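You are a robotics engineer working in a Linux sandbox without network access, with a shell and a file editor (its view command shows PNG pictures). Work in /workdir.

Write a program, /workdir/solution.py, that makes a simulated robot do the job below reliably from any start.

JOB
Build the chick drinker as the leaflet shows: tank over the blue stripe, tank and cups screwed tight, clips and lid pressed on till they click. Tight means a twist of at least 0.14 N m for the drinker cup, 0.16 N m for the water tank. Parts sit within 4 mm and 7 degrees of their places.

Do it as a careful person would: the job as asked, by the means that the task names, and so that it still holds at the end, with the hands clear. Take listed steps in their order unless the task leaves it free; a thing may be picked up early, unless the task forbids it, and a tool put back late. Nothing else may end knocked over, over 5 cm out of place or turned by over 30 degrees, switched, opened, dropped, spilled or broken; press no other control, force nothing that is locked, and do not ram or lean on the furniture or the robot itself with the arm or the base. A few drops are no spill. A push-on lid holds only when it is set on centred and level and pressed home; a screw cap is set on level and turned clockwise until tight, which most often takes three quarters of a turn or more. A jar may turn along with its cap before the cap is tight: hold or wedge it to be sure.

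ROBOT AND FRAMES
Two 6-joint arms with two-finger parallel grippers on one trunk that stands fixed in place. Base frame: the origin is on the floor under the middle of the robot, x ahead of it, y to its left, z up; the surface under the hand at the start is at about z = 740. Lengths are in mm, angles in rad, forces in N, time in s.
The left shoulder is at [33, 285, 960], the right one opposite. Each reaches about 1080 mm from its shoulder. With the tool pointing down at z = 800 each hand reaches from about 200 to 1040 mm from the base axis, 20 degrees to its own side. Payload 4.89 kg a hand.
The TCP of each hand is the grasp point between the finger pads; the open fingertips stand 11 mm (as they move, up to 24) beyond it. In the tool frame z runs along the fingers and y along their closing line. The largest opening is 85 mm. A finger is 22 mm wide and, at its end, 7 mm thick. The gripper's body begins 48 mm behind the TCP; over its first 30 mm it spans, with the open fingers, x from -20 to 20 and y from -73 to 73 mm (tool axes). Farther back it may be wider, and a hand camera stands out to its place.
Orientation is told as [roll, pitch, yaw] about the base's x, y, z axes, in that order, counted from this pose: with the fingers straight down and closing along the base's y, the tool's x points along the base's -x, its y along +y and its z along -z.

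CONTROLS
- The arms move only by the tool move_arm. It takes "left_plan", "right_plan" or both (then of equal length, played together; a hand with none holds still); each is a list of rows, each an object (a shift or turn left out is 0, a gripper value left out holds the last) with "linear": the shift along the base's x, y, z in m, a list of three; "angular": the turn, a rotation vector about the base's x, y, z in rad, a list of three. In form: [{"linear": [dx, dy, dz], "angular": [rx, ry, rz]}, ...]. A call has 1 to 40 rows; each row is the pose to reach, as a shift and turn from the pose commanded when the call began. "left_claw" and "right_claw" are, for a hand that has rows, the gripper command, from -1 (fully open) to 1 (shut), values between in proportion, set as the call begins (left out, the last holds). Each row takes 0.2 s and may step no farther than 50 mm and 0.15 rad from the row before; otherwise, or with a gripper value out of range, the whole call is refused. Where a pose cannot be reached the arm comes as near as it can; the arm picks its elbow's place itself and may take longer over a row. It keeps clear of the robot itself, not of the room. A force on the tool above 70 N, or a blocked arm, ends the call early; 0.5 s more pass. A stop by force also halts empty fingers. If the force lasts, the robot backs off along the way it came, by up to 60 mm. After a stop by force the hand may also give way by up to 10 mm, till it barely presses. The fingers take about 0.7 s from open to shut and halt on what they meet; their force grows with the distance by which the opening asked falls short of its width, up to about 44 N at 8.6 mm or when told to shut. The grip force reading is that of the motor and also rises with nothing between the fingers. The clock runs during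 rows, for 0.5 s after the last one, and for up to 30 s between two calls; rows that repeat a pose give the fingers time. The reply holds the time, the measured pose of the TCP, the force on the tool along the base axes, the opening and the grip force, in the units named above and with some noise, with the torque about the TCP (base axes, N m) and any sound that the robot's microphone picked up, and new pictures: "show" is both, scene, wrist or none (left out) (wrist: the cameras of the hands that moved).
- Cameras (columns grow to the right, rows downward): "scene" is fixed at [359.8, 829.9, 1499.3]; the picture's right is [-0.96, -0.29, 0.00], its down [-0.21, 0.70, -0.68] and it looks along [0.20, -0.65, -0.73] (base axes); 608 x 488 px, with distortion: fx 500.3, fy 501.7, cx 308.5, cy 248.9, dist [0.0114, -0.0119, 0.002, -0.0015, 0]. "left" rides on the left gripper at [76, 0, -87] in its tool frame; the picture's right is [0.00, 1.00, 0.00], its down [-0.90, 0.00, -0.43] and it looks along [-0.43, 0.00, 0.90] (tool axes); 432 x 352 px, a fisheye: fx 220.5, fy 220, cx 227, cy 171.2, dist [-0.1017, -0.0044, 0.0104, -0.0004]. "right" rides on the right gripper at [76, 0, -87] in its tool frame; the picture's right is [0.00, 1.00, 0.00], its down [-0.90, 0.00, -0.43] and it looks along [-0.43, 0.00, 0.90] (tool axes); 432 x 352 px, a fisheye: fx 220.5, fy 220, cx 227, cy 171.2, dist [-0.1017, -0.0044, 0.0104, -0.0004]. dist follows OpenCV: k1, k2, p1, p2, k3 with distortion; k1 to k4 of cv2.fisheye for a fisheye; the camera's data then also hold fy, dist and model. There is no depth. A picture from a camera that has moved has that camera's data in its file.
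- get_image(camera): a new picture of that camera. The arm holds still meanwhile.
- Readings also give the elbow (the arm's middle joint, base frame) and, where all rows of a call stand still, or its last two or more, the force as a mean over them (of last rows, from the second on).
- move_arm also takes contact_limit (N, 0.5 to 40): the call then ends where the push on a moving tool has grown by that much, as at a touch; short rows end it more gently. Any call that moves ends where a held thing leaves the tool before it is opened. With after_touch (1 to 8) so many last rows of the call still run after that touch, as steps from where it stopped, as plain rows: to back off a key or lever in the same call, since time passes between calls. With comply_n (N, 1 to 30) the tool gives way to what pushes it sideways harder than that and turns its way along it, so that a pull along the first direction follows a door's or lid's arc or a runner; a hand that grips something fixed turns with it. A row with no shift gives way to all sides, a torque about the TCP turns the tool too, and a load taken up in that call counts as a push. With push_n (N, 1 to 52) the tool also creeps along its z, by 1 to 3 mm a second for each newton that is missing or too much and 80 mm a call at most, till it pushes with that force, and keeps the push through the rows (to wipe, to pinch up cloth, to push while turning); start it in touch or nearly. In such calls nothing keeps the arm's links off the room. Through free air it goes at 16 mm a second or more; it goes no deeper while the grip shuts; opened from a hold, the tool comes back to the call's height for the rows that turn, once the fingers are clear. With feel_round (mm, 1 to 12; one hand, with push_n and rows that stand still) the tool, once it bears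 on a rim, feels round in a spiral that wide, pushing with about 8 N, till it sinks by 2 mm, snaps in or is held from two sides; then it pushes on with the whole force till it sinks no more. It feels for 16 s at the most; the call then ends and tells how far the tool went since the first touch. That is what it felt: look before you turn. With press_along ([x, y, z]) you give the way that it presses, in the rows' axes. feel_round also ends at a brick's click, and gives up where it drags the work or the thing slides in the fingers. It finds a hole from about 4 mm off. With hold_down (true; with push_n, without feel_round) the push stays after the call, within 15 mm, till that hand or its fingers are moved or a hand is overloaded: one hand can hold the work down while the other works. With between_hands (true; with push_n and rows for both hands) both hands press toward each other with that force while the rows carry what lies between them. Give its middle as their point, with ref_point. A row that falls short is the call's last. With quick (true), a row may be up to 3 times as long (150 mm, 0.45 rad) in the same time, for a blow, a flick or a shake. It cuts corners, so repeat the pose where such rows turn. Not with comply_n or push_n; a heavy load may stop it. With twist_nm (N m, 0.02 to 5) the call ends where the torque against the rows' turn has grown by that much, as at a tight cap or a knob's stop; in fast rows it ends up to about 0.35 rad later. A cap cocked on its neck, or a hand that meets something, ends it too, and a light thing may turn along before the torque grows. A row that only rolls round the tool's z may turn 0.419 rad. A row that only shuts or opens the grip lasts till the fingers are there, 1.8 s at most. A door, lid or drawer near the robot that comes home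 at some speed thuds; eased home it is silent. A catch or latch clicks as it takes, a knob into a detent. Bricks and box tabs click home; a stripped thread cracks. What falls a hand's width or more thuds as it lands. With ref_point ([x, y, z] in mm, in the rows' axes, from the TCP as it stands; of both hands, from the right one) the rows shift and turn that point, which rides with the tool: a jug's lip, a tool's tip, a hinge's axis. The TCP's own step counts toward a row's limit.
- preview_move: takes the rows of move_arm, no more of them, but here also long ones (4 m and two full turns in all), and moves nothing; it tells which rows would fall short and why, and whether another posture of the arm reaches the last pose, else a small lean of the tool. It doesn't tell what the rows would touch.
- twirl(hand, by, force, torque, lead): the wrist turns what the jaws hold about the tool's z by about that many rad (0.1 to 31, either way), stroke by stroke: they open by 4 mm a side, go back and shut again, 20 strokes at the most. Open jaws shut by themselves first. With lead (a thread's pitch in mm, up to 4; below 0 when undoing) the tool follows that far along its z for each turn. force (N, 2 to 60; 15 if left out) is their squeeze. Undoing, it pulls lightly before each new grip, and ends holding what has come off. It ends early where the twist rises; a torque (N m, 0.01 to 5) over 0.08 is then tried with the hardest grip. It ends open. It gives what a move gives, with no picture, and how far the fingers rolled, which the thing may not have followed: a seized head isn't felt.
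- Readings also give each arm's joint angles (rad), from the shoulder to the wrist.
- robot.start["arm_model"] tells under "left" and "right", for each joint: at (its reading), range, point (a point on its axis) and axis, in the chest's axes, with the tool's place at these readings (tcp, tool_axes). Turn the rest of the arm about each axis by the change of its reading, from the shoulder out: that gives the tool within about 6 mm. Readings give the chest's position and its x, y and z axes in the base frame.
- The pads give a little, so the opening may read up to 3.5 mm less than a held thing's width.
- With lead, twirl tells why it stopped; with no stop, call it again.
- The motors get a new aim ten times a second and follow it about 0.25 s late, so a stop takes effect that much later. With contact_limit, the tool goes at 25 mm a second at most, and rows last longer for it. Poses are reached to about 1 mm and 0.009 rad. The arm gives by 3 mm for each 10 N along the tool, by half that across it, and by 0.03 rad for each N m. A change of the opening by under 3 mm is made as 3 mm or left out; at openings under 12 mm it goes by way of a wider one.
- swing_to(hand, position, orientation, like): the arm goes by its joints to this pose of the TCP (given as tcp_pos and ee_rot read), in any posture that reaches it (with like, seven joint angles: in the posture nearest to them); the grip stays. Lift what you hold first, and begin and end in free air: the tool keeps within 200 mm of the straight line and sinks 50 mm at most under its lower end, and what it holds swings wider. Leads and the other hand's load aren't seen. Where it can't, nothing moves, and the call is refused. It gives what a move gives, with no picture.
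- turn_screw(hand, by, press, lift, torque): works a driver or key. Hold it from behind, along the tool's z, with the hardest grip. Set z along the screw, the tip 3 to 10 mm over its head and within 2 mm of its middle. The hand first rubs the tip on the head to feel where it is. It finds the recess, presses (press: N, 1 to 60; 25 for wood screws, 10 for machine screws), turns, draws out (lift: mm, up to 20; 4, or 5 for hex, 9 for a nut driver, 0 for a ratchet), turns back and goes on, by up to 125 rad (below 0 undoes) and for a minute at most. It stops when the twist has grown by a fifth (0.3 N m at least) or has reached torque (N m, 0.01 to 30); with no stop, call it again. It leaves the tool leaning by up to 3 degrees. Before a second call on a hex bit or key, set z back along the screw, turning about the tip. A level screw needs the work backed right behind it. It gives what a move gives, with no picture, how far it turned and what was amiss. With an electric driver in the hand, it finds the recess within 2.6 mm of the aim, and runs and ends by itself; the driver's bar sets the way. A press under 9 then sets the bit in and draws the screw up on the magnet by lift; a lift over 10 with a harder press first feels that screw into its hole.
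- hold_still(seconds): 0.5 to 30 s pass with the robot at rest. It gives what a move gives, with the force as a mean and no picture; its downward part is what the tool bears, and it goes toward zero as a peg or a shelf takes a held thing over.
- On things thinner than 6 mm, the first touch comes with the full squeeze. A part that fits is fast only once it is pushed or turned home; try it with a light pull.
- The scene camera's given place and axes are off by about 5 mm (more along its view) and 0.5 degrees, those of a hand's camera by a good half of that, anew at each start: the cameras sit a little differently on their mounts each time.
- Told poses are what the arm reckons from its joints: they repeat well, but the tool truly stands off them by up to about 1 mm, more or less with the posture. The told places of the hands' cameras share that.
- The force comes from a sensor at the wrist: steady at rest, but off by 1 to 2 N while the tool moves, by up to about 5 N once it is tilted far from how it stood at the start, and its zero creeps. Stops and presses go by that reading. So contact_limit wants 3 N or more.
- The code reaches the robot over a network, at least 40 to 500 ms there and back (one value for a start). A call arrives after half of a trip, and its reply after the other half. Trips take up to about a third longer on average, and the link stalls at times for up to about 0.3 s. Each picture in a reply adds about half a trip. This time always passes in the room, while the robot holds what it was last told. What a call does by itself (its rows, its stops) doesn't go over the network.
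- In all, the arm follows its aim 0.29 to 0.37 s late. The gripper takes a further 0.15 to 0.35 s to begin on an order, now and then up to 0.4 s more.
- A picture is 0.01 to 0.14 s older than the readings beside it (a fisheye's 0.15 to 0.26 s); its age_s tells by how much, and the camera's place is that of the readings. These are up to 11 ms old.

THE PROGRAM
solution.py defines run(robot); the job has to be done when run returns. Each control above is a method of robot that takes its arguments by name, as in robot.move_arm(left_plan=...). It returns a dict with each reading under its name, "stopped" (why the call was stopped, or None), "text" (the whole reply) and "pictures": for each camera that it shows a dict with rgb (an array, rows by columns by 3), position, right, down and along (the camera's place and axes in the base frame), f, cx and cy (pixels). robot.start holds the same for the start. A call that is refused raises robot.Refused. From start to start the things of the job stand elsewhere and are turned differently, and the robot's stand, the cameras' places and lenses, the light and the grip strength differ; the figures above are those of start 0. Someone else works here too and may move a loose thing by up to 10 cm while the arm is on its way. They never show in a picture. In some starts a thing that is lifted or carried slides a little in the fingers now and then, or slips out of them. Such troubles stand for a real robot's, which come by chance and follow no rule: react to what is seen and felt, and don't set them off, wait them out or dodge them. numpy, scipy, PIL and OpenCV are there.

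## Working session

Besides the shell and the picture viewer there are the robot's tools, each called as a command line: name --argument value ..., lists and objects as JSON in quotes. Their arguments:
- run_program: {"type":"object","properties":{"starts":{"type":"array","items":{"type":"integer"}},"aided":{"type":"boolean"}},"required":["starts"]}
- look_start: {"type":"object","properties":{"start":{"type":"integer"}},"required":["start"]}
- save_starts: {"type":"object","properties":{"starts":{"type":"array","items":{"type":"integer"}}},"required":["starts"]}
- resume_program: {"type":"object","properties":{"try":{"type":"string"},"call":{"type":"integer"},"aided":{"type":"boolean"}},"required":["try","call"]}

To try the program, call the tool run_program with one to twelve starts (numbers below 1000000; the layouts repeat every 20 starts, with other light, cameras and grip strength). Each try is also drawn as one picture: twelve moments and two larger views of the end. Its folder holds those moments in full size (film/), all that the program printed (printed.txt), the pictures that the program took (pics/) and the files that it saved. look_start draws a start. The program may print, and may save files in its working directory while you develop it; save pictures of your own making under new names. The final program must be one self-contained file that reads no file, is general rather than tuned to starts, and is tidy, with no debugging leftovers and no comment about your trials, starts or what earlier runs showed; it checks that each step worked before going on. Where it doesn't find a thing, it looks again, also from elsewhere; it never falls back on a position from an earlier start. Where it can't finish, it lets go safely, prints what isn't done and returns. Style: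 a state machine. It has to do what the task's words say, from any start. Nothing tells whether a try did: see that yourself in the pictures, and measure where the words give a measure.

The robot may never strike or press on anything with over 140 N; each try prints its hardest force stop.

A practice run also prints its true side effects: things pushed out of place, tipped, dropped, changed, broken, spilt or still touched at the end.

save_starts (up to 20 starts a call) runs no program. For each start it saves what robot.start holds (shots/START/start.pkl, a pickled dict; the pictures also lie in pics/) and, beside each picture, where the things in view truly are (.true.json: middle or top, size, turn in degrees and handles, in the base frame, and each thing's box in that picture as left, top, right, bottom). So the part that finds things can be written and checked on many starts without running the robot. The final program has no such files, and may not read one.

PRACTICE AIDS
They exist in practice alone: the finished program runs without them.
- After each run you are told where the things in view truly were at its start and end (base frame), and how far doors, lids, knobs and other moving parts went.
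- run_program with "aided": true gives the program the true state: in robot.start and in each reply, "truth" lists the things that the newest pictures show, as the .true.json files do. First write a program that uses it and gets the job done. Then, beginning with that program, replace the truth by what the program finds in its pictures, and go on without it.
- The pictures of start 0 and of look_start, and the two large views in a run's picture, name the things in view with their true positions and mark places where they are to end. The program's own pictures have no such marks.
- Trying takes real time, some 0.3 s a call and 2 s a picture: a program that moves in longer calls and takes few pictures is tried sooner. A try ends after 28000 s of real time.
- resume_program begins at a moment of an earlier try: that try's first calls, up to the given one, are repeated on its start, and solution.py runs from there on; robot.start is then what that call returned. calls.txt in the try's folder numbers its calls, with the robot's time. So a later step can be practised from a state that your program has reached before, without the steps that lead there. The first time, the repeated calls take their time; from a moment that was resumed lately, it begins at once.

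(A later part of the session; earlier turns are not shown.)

View /workdir/runs/032_start56/film.png

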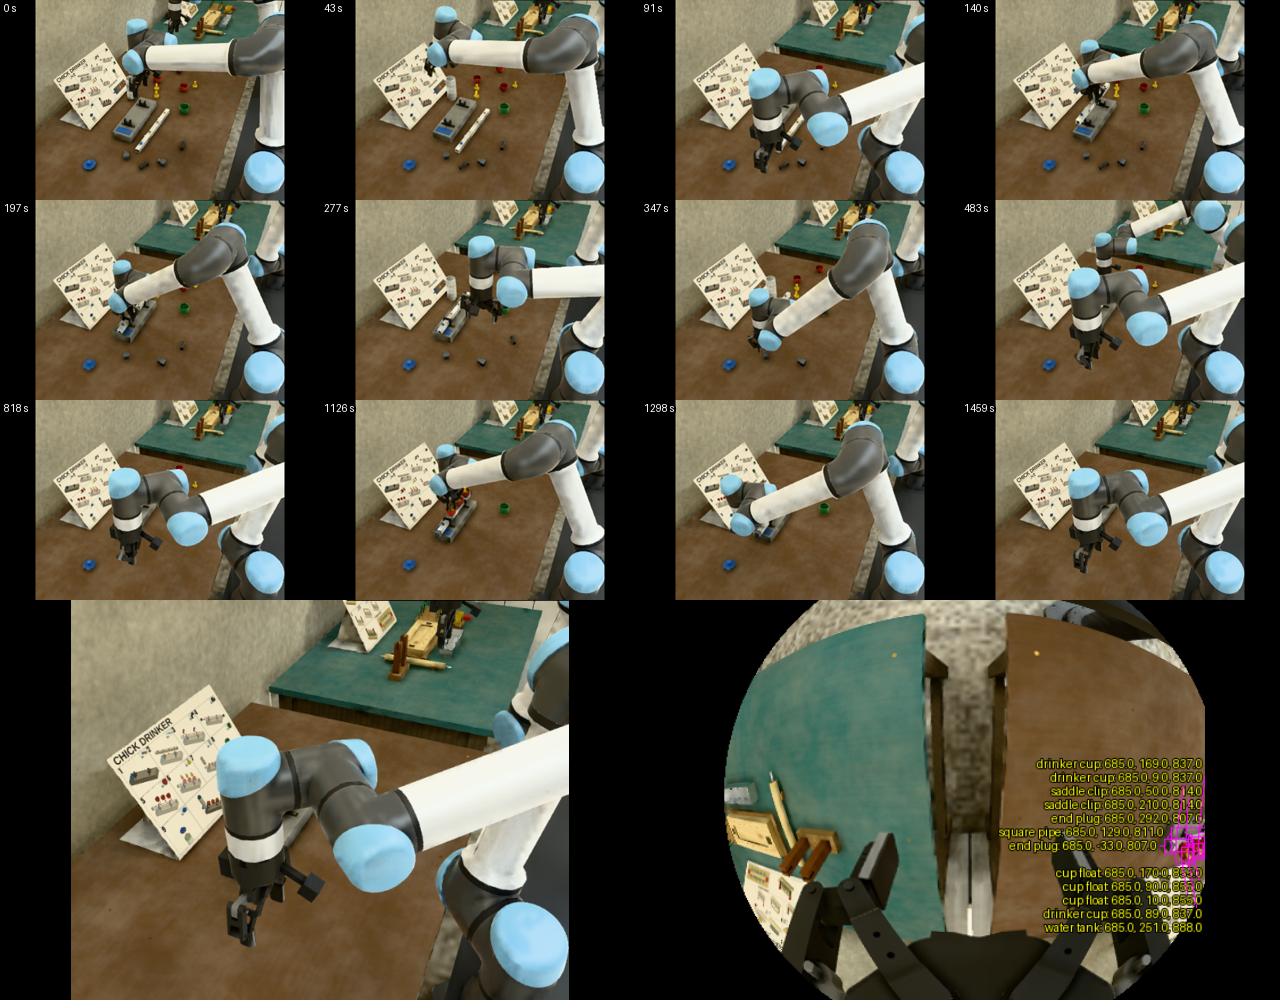

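```bash
cd /workdir; cat src/a_geometry.py
```

```text
"""Builds the chick drinker in the order of the leaflet.

The hand cameras find the parts by colour and shape, are calibrated on them, and measure each part
and its seat by their edges just before use. A part that no arm can take straight to its seat is
first set down within better reach. The work is a state machine, see Job. Lengths are in mm.
"""
import contextlib
import enum
import functools
import itertools
import operator
import re
from dataclasses import dataclass

import cv2
import numpy as np
from scipy import ndimage
from scipy.spatial.transform import Rotation
import builtins, pickle, time  #DBG
LOG = open('log.txt', 'w')  #DBG
np.set_printoptions(precision=2, suppress=True, linewidth=200)  #DBG
def log(*a): builtins.print(*a, file=LOG, flush=True)  #DBG

TABLE = 740.0
FULL, HALF, ROUND = 2 * np.pi, np.pi, 0.0
UP = np.array([0.0, 0.0, 1.0])
TOOL_DOWN = np.diag([-1.0, 1.0, -1.0])
norm = np.linalg.norm
first = operator.itemgetter(0)


class Trouble(Exception):
    """A step did not go as it should."""


# ------------------------------------------------------------------------------------ geometry

def turned(vector):
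    """The rotation matrix of a rotation vector."""
    return Rotation.from_rotvec(vector).as_matrix()


def turn_of(matrix):
    """The rotation vector of a rotation matrix."""
    return Rotation.from_matrix(matrix).as_rotvec()


def wrapped(angle):
    return (angle + HALF) % FULL - HALF


class Frame:
    """A rigid pose: an origin, and three axes as the columns of a matrix."""

    def __init__(self, origin=(0, 0, 0), axes=np.eye(3)):
        self.origin = np.array(origin, float)
        self.axes = np.array(axes, float)

    @staticmethod
    def upright(x, y, z, yaw=0.0):
        cos, sin = np.cos(yaw), np.sin(yaw)
        return Frame((x, y, z), [[cos, -sin, 0], [sin, cos, 0], [0, 0, 1]])

    def __mul__(self, other):
        return Frame(self.outer(other.origin), self.axes @ other.axes)

    def inverse(self):
        return Frame(self.inner(np.zeros(3)), self.axes.T)

    def outer(self, points):
        return points @ self.axes.T + self.origin

    def inner(self, points):
        return (points - self.origin) @ self.axes

    def shifted(self, by):
        return Frame(self.origin + by, self.axes)

    def nudged(self, twist):
        """This pose after a shift and a turn, both in its own axes."""
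        return self * Frame(twist[:3], turned(twist[3:]))

    def near(self, other, distance, angle):
        return (norm(self.origin - other.origin) < distance
                and np.trace(self.axes.T @ other.axes) > 1 + 2 * np.cos(angle))

    @property
    def yaw(self):
        return np.arctan2(-self.axes[0, 1], self.axes[1, 1])

    @property
    def tilt(self):
        """How far a thing in this pose is off upright."""
        return np.arccos(np.clip(self.axes[2, 2], -1, 1))

    @property
    def lean(self):
        """How far a tool in this pose is off pointing down."""
        return HALF - self.tilt
    def __repr__(self): return '<%.1f %.1f %.1f y%.3f t%.3f>' % (*self.origin, self.yaw, self.tilt if self.tilt < 1.7 else -self.lean)  #DBG


def tool_pose(x, y, z, yaw):
    return Frame.upright(x, y, z, yaw) * Frame(axes=TOOL_DOWN)


def quarter_rolls(middle):
    """The four poses that a thing takes as it is rolled about a line along x through this point."""
    return [Frame(middle, turned([angle, 0, 0])) * Frame(-middle) for angle in np.arange(4) * HALF / 2]


def spaced(low, high):
    return np.linspace(low, high, int((high - low) / 20) + 2)


def circle(count):
    """Level unit vectors, evenly spread."""
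    angles = np.linspace(0, FULL, count, endpoint=False)
    return np.c_[np.cos(angles), np.sin(angles), np.zeros(count)]


class Box:
    """A block between the given bounds; foot tells whether its lowest edges show."""

    def __init__(self, x, y, z, foot=False):
        self.low, self.high = np.sort(np.array([x, y, z], float)).T
        self.foot = foot
        points, tangents = [], []
        for axis, length in enumerate(self.high - self.low):
            count = int(min(length / 2.5, 10 + length / 12)) * (length >= 5)
            for one, other in itertools.product((self.low, self.high), repeat=2):
                line = np.empty((count, 3))
                line[:, axis] = np.linspace(self.low[axis] + 2, self.high[axis] - 2, count)
                line[:, axis - 1], line[:, axis - 2] = one[axis - 1], other[axis - 2]
                points.append(line)
                tangents.append(np.tile(np.eye(3)[axis], (count, 1)))
        self.lines = np.vstack(points), np.vstack(tangents)
        self.hull = np.array(list(itertools.product(*map(spaced, self.low, self.high))))

    def edges(self, eye):
        """Points on the edges that an eye may see, and the edges' directions there."""
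        return self.lines

    def passage(self, points, ways):
        """The fractions of their ways at which rays from points enter and leave the solid."""
        low, high = (self.low + 0.1 - points) / ways, (self.high - 0.1 - points) / ways
        return np.minimum(low, high).max(1), np.maximum(low, high).min(1)

    def flat_distance(self, points):
        """The signed distance from the solid's outline as seen from above."""
        beyond = np.maximum(self.low - points, points - self.high)[..., :2]
        return norm(np.maximum(beyond, 0), axis=-1) + np.minimum(beyond.max(-1), 0)


class Drum:
    """An upright cylinder; bore is the radius of its open mouth, foot as for Box."""

    def __init__(self, radius, z, x=0.0, y=0.0, bore=0.0, foot=False):
        self.radius, self.middle = radius, np.array([x, y], float)
        self.low = np.array([x - radius, y - radius, z[0]])
        self.high = np.array([x + radius, y + radius, z[1]])
        self.foot = foot
        self.rims = [(radius, z[0]), (radius, z[1])] + [(bore, z[1])] * (bore > 0)
        self.hull = np.vstack([radius * circle(16) + (x, y, level) for level in spaced(*z)])

    def edges(self, eye):
        points, tangents = [], []
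        ring = circle(4 * int(3 + self.radius / 3))
        for radius, z in self.rims:
            points.append(radius * ring + (*self.middle, z))
            tangents.append(np.cross(UP, ring))
        way = eye[:2] - self.middle
        heights = np.arange(self.low[2] + 2.5, self.high[2] - 2, 2 + self.high[2] / 50)
        if norm(way) > 1.5 * self.radius:
            for side in (-1, 1):
                angle = np.arctan2(way[1], way[0]) + side * np.arccos(self.radius / norm(way))
                flank = self.middle + self.radius * np.array([np.cos(angle), np.sin(angle)])
                points.append(np.c_[np.tile(flank, (len(heights), 1)), heights])
                tangents.append(np.tile(UP, (len(heights), 1)))
        return np.vstack(points), np.vstack(tangents)

    def passage(self, points, ways):
        start, way = points[:, :2] - self.middle, ways[:, :2]
        square, mixed = (way * way).sum(1), (start * way).sum(1)
        root = np.sqrt(mixed ** 2 - square * ((start * start).sum(1) - (self.radius - 0.1) ** 2))
        low = (self.low[2] + 0.1 - points[:, 2]) / ways[:, 2]
        high = (self.high[2] - 0.1 - points[:, 2]) / ways[:, 2]
        return (np.maximum((-mixed - root) / square, np.minimum(low, high)),
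                np.minimum((root - mixed) / square, np.maximum(low, high)))

    def flat_distance(self, points):
        return norm(points[..., :2] - self.middle, axis=-1) - self.radius


def solid_distance(solid, points):
    """The distance of points from a box or drum, below zero inside it."""
    flat = solid.flat_distance(points)
    upright = np.maximum(solid.low[2] - points[..., 2], points[..., 2] - solid.high[2])
    outside = np.hypot(np.maximum(flat, 0), np.maximum(upright, 0))
    return outside + np.minimum(np.maximum(flat, upright), 0)


# --------------------------------------------------------------------------------- the things

@dataclass(frozen=True)
class Mark:
    """A colour expected at height z: within the solid (band None) or in a band round it."""
    colour: str
    z: float
    solids: tuple
    band: tuple = None
    weight: float = 1.0


@dataclass(frozen=True)
class Grip:
    """The jaws' gap, the fingertips' height over the foot, their shift along the pads, and the turn."""
    width: float
    tips: float
    along: float = 0.0
    turn: float = 0.0


@dataclass(frozen=True, eq=False)
class Kind:
    """A sort of thing, about the middle of its foot.

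    It looks the same after a turn by period, which is 0 if it is round. The first mark has its
    main colour, the first grip is the one to assemble it with, and badges are coloured points
    that tell its ends apart. A square one also looks the same when rolled on to its next side.
    """
    name: str
    count: int
    period: float
    solids: tuple
    marks: tuple
    grips: tuple = ()
    badges: tuple = ()
    square: bool = False

    def bounds(self):
        low = np.min([solid.low for solid in self.solids], 0)
        return Box(*np.c_[low, np.max([solid.high for solid in self.solids], 0)])

    def hull(self):
        """Points all over its surface."""
        return np.vstack([solid.hull for solid in self.solids])

    def middle(self):
        return (self.bounds.low + self.bounds.high) / 2

    @property
    def colour(self):
        return self.marks[0].colour

    @property
    def turns(self):
        """The turns about its upright after which it looks the same."""
        return np.arange(0, FULL - 0.01, self.period or FULL / 24)

    @property
    def radius(self):
        return norm(self.bounds.high[:2]) if self.period else self.bounds.high[0]


def on_table(colour, *slices):
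    """Marks for solids of one colour, sliced at given heights, with bare table round them."""
    marks = [Mark(colour, z, solids) for z, *solids in slices]
    return (*marks, *(Mark('table', z, solids, (4, 13), 1 / len(slices)) for z, *solids in slices))


def both(size):
    return -size, size


SADDLES, BLUE_STUD, BRASS_STUDS = (-80, 80), -122, (-40, 40, 120)


def define_kinds():
    """The kinds of things, in the order in which they are looked for."""
    base, stripe = Box(both(150), both(50), (0, 40)), Box((-140, -104), both(40), (39, 40.2))
    saddles = []
    for x in SADDLES:
        span = (x - 7, x + 7)
        saddles += [Box(span, both(36.5), (39, 42)), Box(span, both(11.5), (39, 56))]
        for side in (-1, 1):
            saddles += [Box(span, (11.5 * side, 18 * side), (40, 78)),
                        Drum(3.9, (41, 44), x, 28 * side)]
    yield Kind('stand', 1, FULL, (base, stripe, *saddles),
               (Mark('light', 40, [Box((-60, 60), both(45), (0, 40))]), Mark('blue', 40, [stripe]),
                Mark('table', 30, [base], (4, 16), 0.7)),
               badges=[('blue', (-122, y, 40.5)) for y in (-33, 33)])

    marks = [Mark('paper', 0, [Box((2, 40), both(210), (0, 1))]),
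             Mark('table', 0, [Box((-18, -2), both(210), (0, 1))])]
    for side in (-1, 1):
        marks += [Mark('paper', 0, [Box((2, 25), (185 * side, 210 * side), (0, 1))], None, 0.6),
                  Mark('table', 0, [Box((-5, 15), (213 * side, 240 * side), (0, 1))], None, 0.6)]
    slope = [Box((z / 2, 205), both(218), (z, z + 27)) for z in range(0, 270, 27)]
    yield Kind('leaflet', 1, FULL, slope, marks)

    brim, bowl = Drum(25.1, (26, 38), bore=22.7), Drum(24.2, (13, 27), foot=True)
    yield Kind('cup', 3, ROUND, (brim, bowl, Drum(11, (0, 14))),
               on_table('red', (16, bowl), (36, brim)), [Grip(50, 20)])

    disc, stem = Drum(15, (3, 12.5)), Drum(6.1, (12, 42))
    yield Kind('float', 3, ROUND, (disc, stem, Drum(13, (0, 3.5))), on_table('yellow', (7, disc)),
               [Grip(12.7, 26.5), Grip(30, 4)])

    collar, basket = Drum(27, (24, 40), bore=23.5), Drum(23, (0, 25))
    yield Kind('strainer', 1, ROUND, (collar, basket),
               on_table('green', (8, basket), (38, collar)), [Grip(54, 26.5)])

    cover, knob = Drum(27, (6, 10)), Drum(9, (9, 28))
    yield Kind('lid', 1, ROUND, (cover, knob, Drum(22, (0, 7))), on_table('blue', (8, cover)),
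               [Grip(18, 14.5), Grip(54, 3)])

    tube = Box(both(160), both(11), (0, 22))
    studs = [Drum(5.2, (22, 26.5), x, foot=True) for x in BRASS_STUDS]
    studs.append(Drum(5.9, (22, 30), BLUE_STUD, foot=True))
    ribs = [Box((66.5 * end, 72.5 * end), (10 * side, 14 * side), (0, 22))
            for end in (-1, 1) for side in (-1, 1)]
    yield Kind('pipe', 1, FULL, (tube, *studs, *ribs), on_table('light', (20, tube)),
               [Grip(22, 7)], [('blue', (BLUE_STUD, 0, 30.5))])

    barrel = Drum(27, (14, 140), bore=24)
    yield Kind('tank', 1, ROUND, (barrel, Drum(14, (0, 15))),
               (*on_table('pale', (25, barrel)), Mark('pale', 135, [barrel])),
               [Grip(54, 112)])

    bridge = Box(both(7), both(22.5), (15, 19), foot=True)
    legs = [Box(both(7), (19.3 * side, 22.5 * side), (0, 19)) for side in (-1, 1)]
    yield Kind('clip', 2, HALF, (bridge, *legs), on_table('black', (16, bridge)),
               [Grip(45, 5), Grip(14, 5, turn=HALF / 2)])

    head, spigot = Box((-2, 18), both(12), (0, 24)), Box((-18, -1), both(7.8), (4.2, 19.8), True)
    yield Kind('plug', 2, FULL, (head, spigot), on_table('grey', (14, head, spigot)),
               [Grip(24, 5, along=10), Grip(36, 4, turn=HALF / 2)], square=True)


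KINDS = {kind.name: kind for kind in define_kinds()}


class Thing:
    """One thing and where it is: on the table, or borne by a host (a thing or an arm)."""

    def __init__(self, kind, pose):
        self.kind, self.host, self.offset = kind, None, pose

    @property
    def pose(self):
        return self.host.pose * self.offset if self.host else self.offset

    @pose.setter
    def pose(self, pose):
        self.offset = self.host.pose.inverse() * pose if self.host else pose

    @property
    def middle(self):
        return self.pose.outer(self.kind.middle)

    @property
    def stands(self):
        """Whether it is upright on the table."""
        return self.pose.tilt < 0.01 and abs(self.pose.origin[2] - TABLE) < 0.1

    @property
    def held(self):
        return bool(self.host) and not isinstance(self.host, Thing)

    @property
    def lowest(self):
        return self.pose.outer(self.kind.hull)[:, 2].min()

    def straighten(self):
        """Takes the plainest of the poses that look alike: upright on the table if nearly so."""
        kind, pose = self.kind, self.pose
        if kind.square:
            pose = min((pose * roll for roll in quarter_rolls(kind.middle)), key=lambda pose: pose.tilt)
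        if not kind.period:
            pose = pose * Frame.upright(0, 0, 0, np.arctan2(pose.axes[2, 1], pose.axes[2, 0]))
        if pose.tilt < 0.2 and pose.outer(kind.bounds.hull * (1, 1, 0))[:, 2].max() < TABLE + 10:
            pose = Frame.upright(*pose.outer(kind.middle)[:2], TABLE, pose.yaw)
        self.pose = pose

    def attach(self, host, pose=None):
        pose = pose or self.pose
        self.host = host
        self.pose = pose

    @contextlib.contextmanager
    def imagined(self, pose):
        """Puts the thing at this pose for the time of a with block."""
        state = self.host, self.offset
        self.host, self.offset = None, pose
        try:
            yield
        finally:
            self.host, self.offset = state

    def rests_on(self, other):
        return self is other or isinstance(self.host, Thing) and self.host.rests_on(other)

    def distance(self, points):
        """The distance of each point from the thing; rough where all of them are far off."""
        points = self.pose.inner(points)
        rough = solid_distance(self.kind.bounds, points)
        if rough.min() > 110:
            return rough
        return np.min([solid_distance(solid, points) for solid in self.kind.solids], 0)

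    def depth(self, eye, points):
        """After what fraction of the way to each point a ray from the eye meets the thing."""
        pose = self.pose
        eye = pose.inner(eye)[None]
        ways = pose.inner(points) - eye

        def meeting(solid):
            with np.errstate(all='ignore'):
                enter, leave = solid.passage(eye, ways)
            return np.where(leave > np.maximum(enter, 0), enter, np.inf)

        rough = meeting(self.kind.bounds)
        if np.isinf(rough).all():
            return rough
        return np.min([meeting(solid) for solid in self.kind.solids], 0)
    def __repr__(self): return self.kind.name + repr(self.pose)  #DBG


def fingertip(width):
    """How far the fingertips stand beyond the TCP at this opening."""
    return float(np.interp(width, (21, 42, 64, 85), (23.6, 21.6, 17.5, 11)))


@functools.lru_cache(64)
def finger_balls(width):
    """Balls (x, y, z, radius) in the tool frame that cover the fingers and the palm."""
    gap, tip = width / 2, fingertip(width)
    joint, knuckle = (gap + 26, tip - 47), (51 + 0.17 * width, -67 - 0.15 * width)
    finger = [(x, gap + 3.5, tip - 4.5, 5) for x in (-7, 0, 7)]
    finger += [(x, gap + 5.5, tip - back, 6.5) for x in (-6, 6) for back in (13, 22, 31)]
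    links = [(gap + 8, tip - 45), (gap + 17, tip - 47), *np.linspace(joint, knuckle, 4)]
    finger += [(x, *place, 9.5) for x in (-7, 7) for place in links]
    finger.append((0, gap / 2 + 10, tip / 2 - 66, 21))
    finger = np.array(finger)
    return np.vstack([finger, finger * (1, -1, 1, 1), (0, 0, -90, 41)])


def finger_floor(tool, width):
    """The height of the fingers' lowest point."""
    balls = finger_balls(round(width))
    return (tool.outer(balls[:, :3])[:, 2] - balls[:, 3]).min()


BODY_BALLS = np.array([(0, 0, -125, 43), (0, 0, -165, 43), (0, 0, -205, 43), (0, 0, -242, 62),
                       (78, 0, -100, 28), (55, 0, -128, 24), (-42, 0, -150, 30)], float)
```

```bash
cd /workdir; sed -n 1,330p src/b_vision.py
```

```text
# -------------------------------------------------------------------------------------- seeing

FIELD = 1.0  # the greatest angle from its axis at which a hand camera sees


def ramp(value, none, full):
    return np.clip((value - none) / (full - none), 0, 1).astype(np.float32)


def paint(image, pixels, value):
    """Fills the convex hull of the pixels."""
    cv2.fillConvexPoly(image, cv2.convexHull((16 * pixels).astype(np.int32)), value, shift=4)


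class Camera:
    """What is learnt of one hand camera: the error of its told place, and the table's tint."""

    def __init__(self):
        self.error = Frame()
        self.tints = []


class View:
    """One picture of a hand camera, with the fingers as they stood."""

    def __init__(self, camera, picture, tool, width):
        self.camera, self.lens = camera, picture
        axes = np.array([picture[axis] for axis in ('right', 'down', 'along')]).T
        self.told = Frame(picture['position'], Rotation.from_matrix(axes).as_matrix())
        self.image = cv2.GaussianBlur(picture['rgb'].astype(np.float32), (0, 0), 0.6)
        red, green, blue = cv2.split(np.log(cv2.GaussianBlur(self.image, (0, 0), 0.5) + 4))
        self.tint = cv2.merge([red - green, blue - green, green])
        balls = finger_balls(round(width))
        self.fingers = tool.outer(balls[:, :3]), balls[:, 3]
        self.colours = {}
        self.tool, self.width = tool, width  #DBG
        if tool.origin[2] > TABLE + 200:
            self.note_table_tint()

    @property
    def pose(self):
        return self.told * self.camera.error

    def bent(self, angle):
        """Where the fisheye shows a ray at this angle from its axis, in focal lengths."""
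        return angle * np.polyval([*self.lens['dist'][::-1], 1], angle * angle)

    def project(self, points):
        """The pixels at which points appear, and whether they lie within the fisheye's field."""
        x, y, z = np.moveaxis(self.pose.inner(points), -1, 0)
        aside = np.hypot(x, y) + 1e-9
        angle = np.arctan2(aside, z)
        scale = self.bent(angle) / aside
        column = x * scale * self.lens['f'] + self.lens['cx']
        row = y * scale * self.lens['fy'] + self.lens['cy']
        rows, columns = self.image.shape[:2]
        within = (angle < FIELD) & (abs(column - columns / 2) < columns / 2 - 5)
        return np.stack([column, row], -1), within & (abs(row - rows / 2) < rows / 2 - 5)

    @staticmethod
    def sample(image, pixels):
        """The image's values at a two-dimensional array of pixels."""
        return cv2.remap(image, pixels.astype(np.float32), None, cv2.INTER_LINEAR)

    def unmasked(self):
        """An image that is 1 where the room shows and 0 where the gripper does."""
        image = np.ones(self.image.shape[:2], np.float32)
        around = np.array(np.meshgrid(*[(-1, -0.5, 0, 0.5, 1)] * 3)).reshape(3, -1).T + 1e-6
        around /= norm(around, axis=1, keepdims=True)
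        for middle, radius in zip(*self.fingers):
            paint(image, self.project(middle + (radius + 3) * around)[0], 0)
        return image * (self.rays()[..., 2] > np.cos(FIELD))

    def shows(self, points, things):
        """Which points lie in the picture, hidden neither by the fingers nor by the things."""
        eye = self.pose.origin
        shown = self.project(points)[1]
        middles, radii = self.fingers
        length = norm(points - eye, axis=1, keepdims=True)
        ahead = (points - eye) / length @ (middles - eye).T
        slack = (radii + 1) ** 2 - (((middles - eye) ** 2).sum(1) - ahead ** 2)
        shown &= ~((slack > 0) & (ahead - np.sqrt(abs(slack)) < length)).any(1)
        for thing in things:
            if shown.any():
                shown[shown] = thing.depth(eye, points[shown]) > 1
        return shown

    def rays(self, crop=np.s_[:, :]):
        """The way that each pixel of a crop looks, in the camera's axes."""
        row, column = (index[crop] for index in np.indices(self.image.shape[:2]))
        x = (column - self.lens['cx']) / self.lens['f']
        y = (row - self.lens['cy']) / self.lens['fy']
        aside, angles = np.hypot(x, y) + 1e-9, np.linspace(0, 1.5, 150)
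        angle = np.interp(aside, self.bent(angles), angles)
        return np.dstack([x / aside * np.sin(angle), y / aside * np.sin(angle), np.cos(angle)])

    def silhouette(self, thing, things):
        """Masks of the thing's visible pixels and of a rim round them, and the share that shows."""
        inside, rim = np.zeros((2, *self.image.shape[:2]), bool)
        pixels, within = self.project(thing.pose.outer(thing.kind.hull))
        if within.mean() < 0.3:
            return inside, rim, 0.0
        (left, top), (right, bottom) = np.maximum(pixels.min(0) - 14, 0), pixels.max(0) + 14
        crop = np.s_[int(top):int(bottom), int(left):int(right)]
        rays = self.rays(crop)
        points, eye = self.pose.outer(1500 * rays.reshape(-1, 3)), self.pose.origin
        depth = thing.depth(eye, points).reshape(rays.shape[:2])
        shape = np.isfinite(depth)
        clear = self.unmasked[crop] > 0
        away = cv2.distanceTransform((~shape).astype(np.uint8), cv2.DIST_L2, 3)
        inside[crop], rim[crop] = shape & clear, (away > 1.2) & (away < 5) & clear
        for other in things:
            if other is not thing and other.kind.name != 'leaflet':
                other_depth = other.depth(eye, points).reshape(shape.shape)
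                rim[crop] &= np.isinf(other_depth)
                inside[crop] &= depth < other_depth
        return inside, rim, inside.sum() / max(1, shape.sum())

    def note_table_tint(self):
        x, y = np.meshgrid(np.arange(450, 900, 10), np.arange(-350, 550, 10))
        pixels, within = self.project(np.dstack([x, y, np.full(x.shape, TABLE)]))
        within &= self.sample(self.unmasked, pixels) > 0.5
        if within.sum() > 500:
            self.camera.tints.append(np.median(self.sample(self.tint, pixels)[within], 0))

    def colour(self, name):
        """An image of how much each pixel has the named colour, judged against the table's."""
        if name not in self.colours:
            red, blue, light = cv2.split(self.tint - np.median(self.camera.tints, 0))
            warmth = 1 + 1.26 * red - 1.7 * blue  # 0 for grey, 1 for the table's brown
            hue = 0.8 * red + 0.6 * blue  # above 0 towards red, below 0 towards green
            tan = ramp(abs(hue), 0.35, 0.2)
            plain = tan * ramp(abs(warmth + 0.1), 0.75, 0.45)
            black = tan * ramp(light, -0.05, -0.35) * ramp(warmth, 1.3, 0.8)
            dull = tan * ramp(warmth, 0.75, 0.45) * ramp(light, 0.8, 0.5)
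            table = tan * ramp(warmth, 0.35, 0.6) * ramp(light, 0.6, 0.35) * (1 - black)
            self.colours[name] = dict(
                table=table,
                black=black,
                red=ramp(hue, 0.2, 0.4),
                yellow=ramp(hue, -0.2, -0.4) * ramp(warmth, 1.2, 1.6) * ramp(light, 0, 0.3),
                green=ramp(hue, -0.25, -0.55) * ramp(warmth, 1.8, 1.3),
                blue=ramp(warmth, -0.6, -1.1),
                grey=plain * ramp(light, -0.9, -0.3) * ramp(light, 0.8, 0.5),
                dull=dull,
                dark=np.maximum(dull, black),
                pale=plain * ramp(light, -0.8, -0.3),
                light=plain * ramp(light, 0.1, 0.4),
                paper=(1 - table) * ramp(light, 0.2, 0.7))[name].astype(np.float32)
        return self.colours[name]

    def evidence(self, colour, world, level):
        """An image of how far each pixel speaks for (1) or against (-1) a stray thing's colour.

        What lies beyond the table tells nothing, nor do known faces that have this colour. Other
        faces tell little if they reach over the level of the thing, since they may hide it.
        """
        faces, floors = np.zeros(self.image.shape[:2], np.uint8), [-1.0]
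        eye, ways = self.pose.origin, self.rays() @ self.pose.axes.T
        points = eye + ways * (eye[2] - TABLE) / np.maximum(-ways[..., 2:], 1e-3)
        faces[world.table.flat_distance(points) > 0] = 255
        solids = [(thing.pose.outer(solid.hull)[:, 2].max(), thing, solid)
                  for thing in world.things for solid in thing.kind.solids]
        for top, thing, solid in sorted(solids, key=first):
            for points in (solid.hull, solid.hull[solid.hull[:, 2] == solid.high[2]]):
                pixels, within = self.project(thing.pose.outer(points))
                if within.any():
                    paint(faces, pixels, 255 if thing.kind.name == 'leaflet' else len(floors))
                    floors.append(-0.2 if top > level else -1.0)
        image = self.colour(colour)
        alike = np.bincount(faces.flat, image.flat, 256) > 0.3 * np.bincount(faces.flat, None, 256)
        alike[0], alike[255] = False, True
        mute = cv2.dilate(alike[faces].astype(np.uint8), np.ones((5, 5))) > 0
        image = np.maximum(2 * image - 1, np.resize(floors, 256)[faces])
        return (image * self.unmasked * ~mute).astype(np.float32)


class TopView:
    """Pictures laid over each other as seen from straight above, within a window (x0, x1, y0, y1)."""
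    CELL = 2.5

    def __init__(self, views, window):
        self.views = views
        self.x, self.y = np.meshgrid(np.arange(*window[:2], self.CELL),
                                     np.arange(*window[2:], self.CELL), indexing='ij')
        self.layers = {}

    def blend(self, images, z, prior):
        """One image a view, as a mean for each cell at height z; nearer views count more."""
        points = np.dstack([self.x, self.y, np.full(self.x.shape, TABLE + z)]).astype(np.float32)
        total, weights = 0.01 * prior, 0.01
        for view, image in zip(self.views, images):
            pixels, within = view.project(points)
            nearness = (400 / norm(points - view.pose.origin, axis=-1)) ** 4
            weight = within * view.sample(view.unmasked, pixels) * nearness
            total, weights = total + weight * view.sample(image, pixels), weights + weight
        return (total / weights).astype(np.float32)

    def layer(self, colour, z):
        """How much each cell at height z over the table has the colour."""
        if (colour, z) not in self.layers:
            self.layers[colour, z] = self.blend([view.colour(colour) for view in self.views], z, 0.3)
        return self.layers[colour, z]

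    def likeness(self, kind, yaw):
        """How well the kind's marks agree with the pictures at each cell, from 0 to 1."""
        score = 1.0
        for mark in kind.marks:
            size = max(norm(np.maximum(-solid.low, solid.high)[:2]) for solid in mark.solids)
            count = int((size + 16) / self.CELL)
            steps = np.arange(-count, count + 1) * self.CELL
            x, y = np.meshgrid(steps, steps, indexing='ij')
            points = Frame.upright(0, 0, 0, yaw).inner(np.dstack([x, y, 0 * x]))
            distance = np.min([solid.flat_distance(points) for solid in mark.solids], 0)
            near, far = mark.band or (-np.inf, -1)
            kernel = np.clip(np.minimum(distance - near, far - distance) / self.CELL + 0.5, 0, 1)
            share = cv2.filter2D(self.layer(mark.colour, mark.z), -1, kernel / kernel.sum(),
                                 borderType=cv2.BORDER_REPLICATE)
            score = score * (1 - mark.weight + mark.weight * share)
        return score

    def find(self, kind):
        """The poses in which such a thing may stand, the likeliest first."""
        yaws = [0.0]
        if kind.name == 'leaflet':
            yaws = np.arange(-0.5, 0.5, 0.02)
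        elif kind.period:
            yaws = np.arange(0, kind.period, max(0.06, 4 / kind.radius))
        best, best_yaw = np.zeros((2, *self.x.shape))
        for yaw in yaws:
            score = self.likeness(kind, yaw)
            best_yaw[score > best] = yaw
            best = np.maximum(best, score)
        while best.max() > 0.12:
            cell = np.unravel_index(best.argmax(), best.shape)
            yield Frame.upright(self.x[cell], self.y[cell], TABLE, best_yaw[cell])
            best[np.hypot(self.x - self.x[cell], self.y - self.y[cell]) < kind.radius + 10] = 0


# How far a fit may shift (mm) and turn (rad) a thing, along and about its own axes.
SLIDING = np.array([8, 8, 0, 0, 0, 0.2])
SEATED = np.array([3, 3, 0, 0, 0, 0.01])
TUMBLED = np.array([2, 2, 2, 0.1, 0.1, 0.1])
HELD = np.array([0.25, 0.25, 1, 0, 0, 0])
MOUNTED_CAMERA = np.array([4, 4, 4, 0.01, 0.01, 0.01])


class Outline:
    """The edge points of a thing, and of all it bears, that a view should show."""

    def __init__(self, view, root, things):
        self.view, self.root = view, root
        points, tangents = [], []
        for thing in things:
            if thing.rests_on(root):
                pose = thing.pose
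                for solid in thing.kind.solids:
                    places, ways = solid.edges(pose.inner(view.pose.origin))
                    clear = (places[:, 2] > solid.low[2]) | solid.foot | (thing.held or pose.tilt > 0.4)
                    points.append(pose.outer(places[clear]))
                    tangents.append(ways[clear] @ pose.axes.T)
        points, tangents = np.vstack(points), np.vstack(tangents)
        pixels = view.project(points)[0]
        along = view.project(points + tangents)[0] - pixels
        length = norm(along, axis=1)
        shown = view.shows(points, things) & (length > 0.25)
        self.points, self.pixels = points[shown], pixels[shown]
        self.along = along[shown] / length[shown, None]
        self.across = self.along[:, ::-1] * (-1, 1)
        flow = [view.project(self.points + 0.1 * axis)[0] - self.pixels for axis in np.eye(3)]
        self.flow = 10 * np.stack([(way * self.across).sum(1) for way in flow], 1)

    def __len__(self):
        return len(self.points)

    def lever(self, frame):
        """How many pixels across its edge each point moves for each twist of the frame."""
        moment = np.cross(self.points - frame.origin, self.flow)
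        return np.hstack([self.flow @ frame.axes, moment @ frame.axes])

    def contrast(self, reach):
        """Offsets across the edges, in half pixels up to reach, and the contrast at each."""
        offsets = np.arange(-reach - 1, reach + 1.1, 0.5)
        line = self.pixels[:, None] + offsets[:, None] * self.across[:, None]
        profile = sum(self.view.sample(self.view.image, line + aside * self.along[:, None])
                      for aside in (-1, 0, 1)) / 3
        return offsets[1:-1], norm(profile[:, 2:] - profile[:, :-2], axis=-1)

    def misses(self, reach):
        """How many pixels off each point the clearest edge lies; NaN where there is none."""
        offsets, contrast = self.contrast(reach)
        peak = contrast[:, 1:-1].argmax(1) + 1
        before, top, after = (contrast[np.arange(len(peak)), peak + step] for step in (-1, 0, 1))
        fine = 0.25 * (before - after) / np.minimum(before - 2 * top + after, -1e-6)
        return np.where((top >= before) & (top >= after) & (top > 5), offsets[peak] + fine, np.nan)

    def hits(self):
        """Which of the points have an edge close by."""
        return abs(self.misses(1.5)) < 0.9 if len(self) else np.zeros(0, bool)


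def scan(views, thing, things, freedom):
    """Moves the thing to the best match of its edges, on a grid over the freest three twists."""
    outlines = [outline for view in views if len(outline := Outline(view, thing, things)) >= 12]
    if not outlines:
        return
    lever = np.vstack([outline.lever(thing.pose) for outline in outlines])
    contrast = np.vstack([outline.contrast(30)[1] for outline in outlines])
    sway = freedom * np.sqrt((lever ** 2).mean(0))
    counts = np.minimum(sway, 10).round().astype(int) * (sway >= np.sort(sway)[-3])
    grids = [np.arange(-count, count + 1) * size / max(pixels, 1e-9)
             for count, size, pixels in zip(counts, freedom, sway)]
    twists = np.array(np.meshgrid(*grids)).reshape(6, -1).T
    index = np.clip(np.round((twists @ lever.T + 30.5) * 2), 0, contrast.shape[1] - 1).astype(int)
    score = np.sqrt(np.minimum(contrast, 40))[np.arange(len(lever)), index].mean(1)
    score -= 0.05 * ((twists / np.maximum(freedom, 1e-9)) ** 2).sum(1)
    thing.pose = thing.pose.nudged(twists[score.argmax()])


def adjust(views, movers, things, freedom, cameras=(), reaches=(2.5, 2, 1.5, 1.5)):
    """Fits the movers' poses, and the cameras' errors, to the edges in the views."""
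    unknowns = [*movers, *cameras]
    spread = np.concatenate([freedom] * len(movers) + [MOUNTED_CAMERA] * len(cameras))
    spread[5:6 * len(movers):6] *= [bool(thing.kind.period) for thing in movers]
    moved = np.zeros(len(spread))
    for reach in reaches:
        rows, misses = [np.zeros((0, len(spread)))], [np.zeros(0)]
```

```bash
cd /workdir; sed -n 331,700p src/b_vision.py
```

```text
        for view in views:
            for index, thing in enumerate(movers):
                outline = Outline(view, thing, things)
                if len(outline) >= 12:
                    row = np.zeros((len(outline), len(unknowns), 6))
                    row[:, index] = outline.lever(thing.pose)
                    if cameras:
                        row[:, unknowns.index(view.camera)] = -outline.lever(view.pose)
                    rows.append(row.reshape(len(outline), -1) * spread)
                    misses.append(outline.misses(reach))
        rows, misses = np.vstack(rows), np.concatenate(misses)
        rows, misses = rows[np.isfinite(misses)], misses[np.isfinite(misses)]
        step = np.zeros(len(spread))
        for _ in range(5):
            weights = 1 / (1 + ((misses - rows @ step) / (reach / 3)) ** 2)
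            step = np.linalg.solve(rows.T * weights @ rows + np.eye(len(step)),
                                   rows.T @ (weights * misses) - moved)
        moved += step
        for unknown, twist in zip(unknowns, (step * spread).reshape(-1, 6)):
            if unknown in cameras:
                unknown.error = unknown.error.nudged(twist)
            else:
                unknown.pose = unknown.pose.nudged(twist)


def agreement(views, thing, things):
    """The share of the thing's edges that the views show in their places."""
    hits = np.concatenate([Outline(view, thing, things).hits() for view in views])
    return hits.mean() if len(hits) >= 12 else 0.0


def measure(views, thing, things, freedom):
    """Fits one thing to the views and tells how well its edges then agree with them."""
    freedom = freedom * (1, 1, 1, 1, 1, bool(thing.kind.period))
    scan(views, thing, things, freedom)
    adjust(views, [thing], things, freedom)
    return agreement(views, thing, things)


def presence(views, thing, things):
    """How clearly the thing's colour fills its silhouette and no more: at best 1."""
    scores, weights = [], []
    for view in views:
        inside, rim, share = view.silhouette(thing, things)
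        if share > 0.3 and rim.any():
            colour = view.colour(thing.kind.colour)
            scores.append(colour[inside].mean() - colour[rim].mean())
            weights.append(share / norm(thing.middle - view.pose.origin) ** 4)
    return np.average(scores, weights=weights) if scores else 0.0


def filling(view, thing, things):
    """The share of the thing's visible silhouette that has its colour."""
    inside = view.silhouette(thing, things)[0]
    return view.colour(thing.kind.colour)[inside].mean() if inside.sum() > 20 else 0.0


def badges_match(views, thing, things, hidden=1.0):
    """Whether a badge of the thing has its colour in some view; hidden if none should show."""
    seen = []
    for colour, point in thing.kind.badges:
        point = thing.pose.outer(np.array([point], float))
        seen += [view.sample(view.colour(colour), view.project(point)[0][None]).item()
                 for view in views if view.shows(point, things).all()]
    return max(seen) > 0.3 if seen else hidden


def window_round(place, size):
    return place[0] - size, place[0] + size, place[1] - size, place[1] + size


class Stray:
    """A part that may lie anywhere and any way up, sought where its colour shows unexplained."""
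    SHADED = dict(black='dark', grey='dull', light='pale')  # colours that take in all its sides
    TOPPLES = [(0, tilt, 0) for tilt in range(0, 181, 30)]  # in degrees; all that round parts need
    ROLLS = [(0, -90, 0), (90, 0, 0), (-90, 0, 0)]

    def __init__(self, kind, views, world):
        self.kind, self.views, self.world = kind, views, world
        self.images = self.evidence(TABLE)
        self.random = np.random.default_rng(0)
        self.aloft = False  # whether it may lie on something other than the table

    def evidence(self, level):
        colour = self.SHADED.get(self.kind.colour, self.kind.colour)
        return [view.evidence(colour, self.world, level) for view in self.views]

    def over_stand(self, points):
        reach = [stand.kind.bounds.flat_distance(stand.pose.inner(points)) for stand in self.world.all('stand')]
        return np.min(reach, 0) < 30 if reach else np.zeros(points.shape[:-1], bool)

    def places(self, window, lead):
        """The places where its middle may be, the likeliest and nearest to the lead first."""
        top, levels = TopView(self.views, window), np.arange(8, 260, 10)
        scores = np.array([cv2.GaussianBlur(top.blend(self.images, z, -1), (0, 0), 1.6) for z in levels])
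        cells = np.array([np.dstack([top.x, top.y, np.full(top.x.shape, TABLE + z)]) for z in levels])
        scores *= (levels < self.kind.bounds.high[2])[:, None, None] | self.over_stand(cells[0])
        for thing in self.world.things:
            if scores.max() > 0:
                scores[scores > 0] *= thing.distance(cells[scores > 0]) > 0
        blobs, found = ndimage.label(scores > 0.2)[0], []
        for label, box in enumerate(ndimage.find_objects(blobs), 1):
            blob = scores[box] * (blobs[box] == label)
            core = cells[box][blob > 0.8 * blob.max()]
            bulk = min(1, np.count_nonzero(blob) / 40)
            found.append((bulk * blob.max() - norm(core.mean(0) - lead) / 900, core.mean(0)))
        log('      places', ' '.join('%.2f %s' % (v, p.round()) for v, p in sorted(found, key=first, reverse=True)[:4]))  #DBG
        return [place for _, place in sorted(found, key=first, reverse=True)]

    def overlaps(self, poses):
        """For each pose, the evidence within the part's silhouettes and their area."""
        points = np.array([pose.outer(self.kind.hull) for pose in poses])
        ends = np.cumsum([len(solid.hull) for solid in self.kind.solids])[:-1]
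        results = np.zeros((len(poses), 2))
        for view, image in zip(self.views, self.images):
            pixels = view.project(points)[0]
            corner = np.clip(pixels.min((0, 1)), 0, np.subtract(image.shape[::-1], 2)).astype(int)
            right, bottom = np.maximum(pixels.max((0, 1)).astype(int), corner) + 2
            crop = image[corner[1]:bottom, corner[0]:right]
            for result, hull in zip(results, pixels - corner):
                mask = np.zeros(crop.shape, np.uint8)
                for solid in np.split(hull, ends):
                    paint(mask, solid, 1)
                covered = crop[mask > 0]
                result += covered.sum(), np.count_nonzero(covered)
        return results

    def posed(self, middle, axes):
        """The pose with this middle and these axes, resting on the table unless it is aloft."""
        pose = Frame(middle, axes) * Frame(-self.kind.middle)
        lift = TABLE - pose.outer(self.kind.hull)[:, 2].min()
        return pose if self.aloft and lift < 0 else pose.shifted(UP * lift)

    def climb(self, pose):
        """The best pose nearby, by random steps that get shorter."""
        reach = self.kind.bounds.high - self.kind.middle
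        sizes = np.array([3 + reach / 6, np.minimum(0.3, 12 / norm(reach * (1 - np.eye(3)), axis=1))])
        for scale in np.geomspace(1, 0.1, 18):
            steps = self.random.normal(0, scale * sizes, (24, 2, 3))
            steps *= self.random.random(steps.shape) < 0.5
            poses = [self.posed(pose.outer(self.kind.middle + shift), pose.axes @ turned(turn))
                     for shift, turn in (0 * sizes, *steps)]
            overlap, pose = self.best(poses)
        return overlap, pose

    def best(self, poses):
        return max(zip(self.overlaps(poses)[:, 0], poses), key=first)

    def fit(self, place):
        """A score as that of World.rate, and the part as it lies near this place."""
        found, self.images, self.aloft = [], self.evidence(place[2] - 8), self.over_stand(place)
        for _ in range(3):
            starts = [self.best([self.posed(place, turned(UP * yaw) @ turned(posture)) for yaw in yaws])
                      for posture in np.radians(self.TOPPLES + self.ROLLS * bool(self.kind.period))
                      for yaws in np.arange(0, FULL, FULL / 48).reshape(4, -1)]
            found += [self.climb(pose) for _, pose in sorted(starts, key=first)[-20:]]
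            place = max(found, key=first)[1].outer(self.kind.middle)
        parts = [Thing(self.kind, pose) for _, pose in sorted(found, key=first)[-30:]]
        for part in parts:
            adjust(self.views, [part], [part, *self.world.things], TUMBLED, reaches=(4, 3, 2, 1.5, 1.5))
        for yaws in np.arange(0, FULL, FULL / 96).reshape(2, -1):
            parts.append(Thing(self.kind, self.best([Frame.upright(*place[:2], TABLE, yaw) for yaw in yaws])[1]))
            measure(self.views, parts[-1], [parts[-1], *self.world.things], SLIDING)
        merits = np.array([self.merit(part) for part in parts])
        evidence, area = self.overlaps([part.pose for part in parts]).T
        best = np.argmax(merits + 1.5 * evidence / area.mean().clip(1))
        return merits[best] + evidence[best] / max(area[best], 300), parts[best]

    def merit(self, part):
        """How well the part's edges agree; less if it hovers or is sunk, more if it is upright."""
        things, points = [part, *self.world.things], part.pose.outer(self.kind.hull)
        height = points[:, 2].min() - TABLE
        gap = min([height] + [thing.distance(points).min() for thing in self.world.things])
        badges = badges_match(self.views, part, things, 0.75)
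        return (agreement(self.views, part, things) * (badges if self.kind.badges else 1)
                - max(0, -height - 2.5, gap - 6) / 20 + 0.1 * (part.pose.tilt < 0.1))


class World:
    """The things as far as they are known."""
    AREA = (180, 1320, -640, 940)  # where the table may be
    CONVINCING = 1.05  # the least sum of agreeing edges and colour, each a share up to 1

    def __init__(self):
        self.things = []
        self.table = None  # its top, without a narrow border
        self.bare = None  # the places of a grid over it, and whether they showed bare table
        self.leads = []  # places near which a missing thing may be

    def all(self, name):
        return [thing for thing in self.things if thing.kind.name == name]

    def loose(self, name=None):
        """The parts that still stand on the table."""
        return [thing for thing in self.things
                if thing.kind.grips and not thing.host and name in (None, thing.kind.name)]

    def missing(self):
        return [kind for kind in KINDS.values() if len(self.all(kind.name)) < kind.count]

    @property
    def window(self):
        return tuple(np.c_[self.table.low, self.table.high][:2].flat)

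    def find_table(self, views):
        top = TopView(views, self.AREA)
        bare = ndimage.binary_opening(top.layer('table', 0) > 0.6, np.ones((15, 15)))
        if not bare.any():
            raise Trouble('the table was not seen')
        patches = ndimage.label(bare)[0]
        table = patches == np.bincount(patches[bare]).argmax()
        x, y = (np.percentile(grid[table], (1.5, 98.5)) for grid in (top.x, top.y))
        self.table, self.bare = Box(x, y, (TABLE - 1, TABLE)), (top.x, top.y, top.layer('table', 0))

    def is_bare(self, place, radius):
        """Whether bare table was seen in a circle, well away from its edge."""
        x, y, bare = self.bare
        return (self.table.flat_distance(place) < -80
                and bare[np.hypot(x - place[0], y - place[1]) < radius].mean() > 0.85)

    def is_vacant(self, place, but=None):
        others = [thing for thing in self.things if not thing.rests_on(but)]
        return all(thing.distance(place[None] + 12 * UP)[0] > 6 for thing in others)

    def rate(self, views, thing, pose):
        """Fits the thing to the views from about this pose; gives a score and the fitted pose."""
        views = sorted(views, key=lambda view: norm(view.pose.origin - pose.origin))
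        views = [view for view in views if view.project(pose.origin)[1]][:4]
        things = [thing, *(other for other in self.things if other is not thing)]
        before, results = thing.pose, [(0.0, pose)]
        for turn in (0, HALF) if thing.kind.period == FULL else (0,):
            thing.pose = pose * Frame.upright(0, 0, 0, turn)
            if views:
                score = measure(views, thing, things, SLIDING) + presence(views, thing, things)
                results.append((score * badges_match(views, thing, things), thing.pose))
                log('      rate', thing, '%.2f %.2f' % (score, results[-1][0]))  #DBG
        thing.pose = before
        return max(results, key=first)

    def discover(self, views):
        """Adds those of the missing things that the views show standing on the table."""
        top = TopView(views, self.window)
        for kind in self.missing():
            wanted = kind.count - len(self.all(kind.name))
            poses = (pose for pose in top.find(kind) if self.is_vacant(pose.origin))
            if kind.name == 'leaflet':
                self.things += [Thing(kind, pose) for pose in itertools.islice(poses, 1)]
                continue
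            rated = [self.rate(views, Thing(kind, pose), pose)
                     for pose in itertools.islice(poses, wanted + 3)]
            for score, pose in sorted(rated, key=first, reverse=True)[:wanted]:
                if score > self.CONVINCING and self.is_vacant(pose.origin):
                    self.things.append(Thing(kind, pose))

    def identify(self, views, kind, lead):
        """Adds and gives a missing part that the views show near the lead, however it lies."""
        stray = Stray(kind, views, self)
        for place in stray.places(window_round(lead, 45 + kind.radius), lead)[:2]:
            score, part = stray.fit(place)
            part.straighten()
            log('  identified %.2f' % score, part, part.middle)  #DBG
            if score > 0.65 * self.CONVINCING:
                self.things.append(part)
                return part
        return None

    def locate(self, views, thing):
        """Measures a loose thing anew, also if it was moved; tells whether it was seen."""
        if not thing.stands:
            return max(filling(view, thing, self.things) for view in views) > 0.35
        rated = [self.rate(views, thing, thing.pose)]
        if rated[0][0] < self.CONVINCING + 0.3:
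            top = TopView(views, window_round(thing.pose.origin, 150 + thing.kind.radius))
            poses = (pose for pose in top.find(thing.kind) if self.is_vacant(pose.origin, thing))
            rated += [self.rate(views, thing, pose) for pose in itertools.islice(poses, 3)]
        score, pose = max(rated, key=first)
        if score > self.CONVINCING:
            thing.pose = pose
        return score > self.CONVINCING

    def review(self, view):
        """Follows or forgets the loose parts in whose place the view shows bare table."""
        for thing in self.loose():
            if norm(thing.middle - view.pose.origin) < 450:
                inside, _, share = view.silhouette(thing, self.things)
                if share > 0.7 and view.colour('table')[inside].mean() > 0.65:
                    log('   gone', thing)  #DBG
                    if not self.locate([view], thing):
                        self.forget(thing)

    def follow_slide(self, view, thing, most):
        """Lowers a held thing to where the view shows it; tells whether it has slid at all."""
        start, found = thing.pose, []
        for slide in np.arange(0, max(most, 1), 2):
            thing.pose = start.shifted(-UP * slide)
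            adjust([view], [thing], self.things, HELD, reaches=(2, 1.5))
            score = agreement([view], thing, self.things) + 0.3 * presence([view], thing, self.things)
            found.append((score + 0.07 * (slide == 0), start.origin[2] - thing.pose.origin[2]))
        slide = max(found)[1]
        log('  held %.2f slide %.1f (%.2f)' % (*max(found), found[0][0]))  #DBG
        thing.pose = start.shifted(-UP * slide * (slide > 2))
        return slide > 2

    def confirm(self, view, thing):
        """Whether the view shows a built-in part in its place."""
        place = thing.pose
        score = measure([view], thing, self.things, SEATED) + filling(view, thing, self.things)
        log('  confirm %.2f' % score, 'colour %.2f' % filling(view, thing, self.things), place.inner(thing.pose.origin))  #DBG
        thing.pose = place
        return score > self.CONVINCING

    def forget(self, thing):
        self.things.remove(thing)
        self.leads.append(thing.middle)
```

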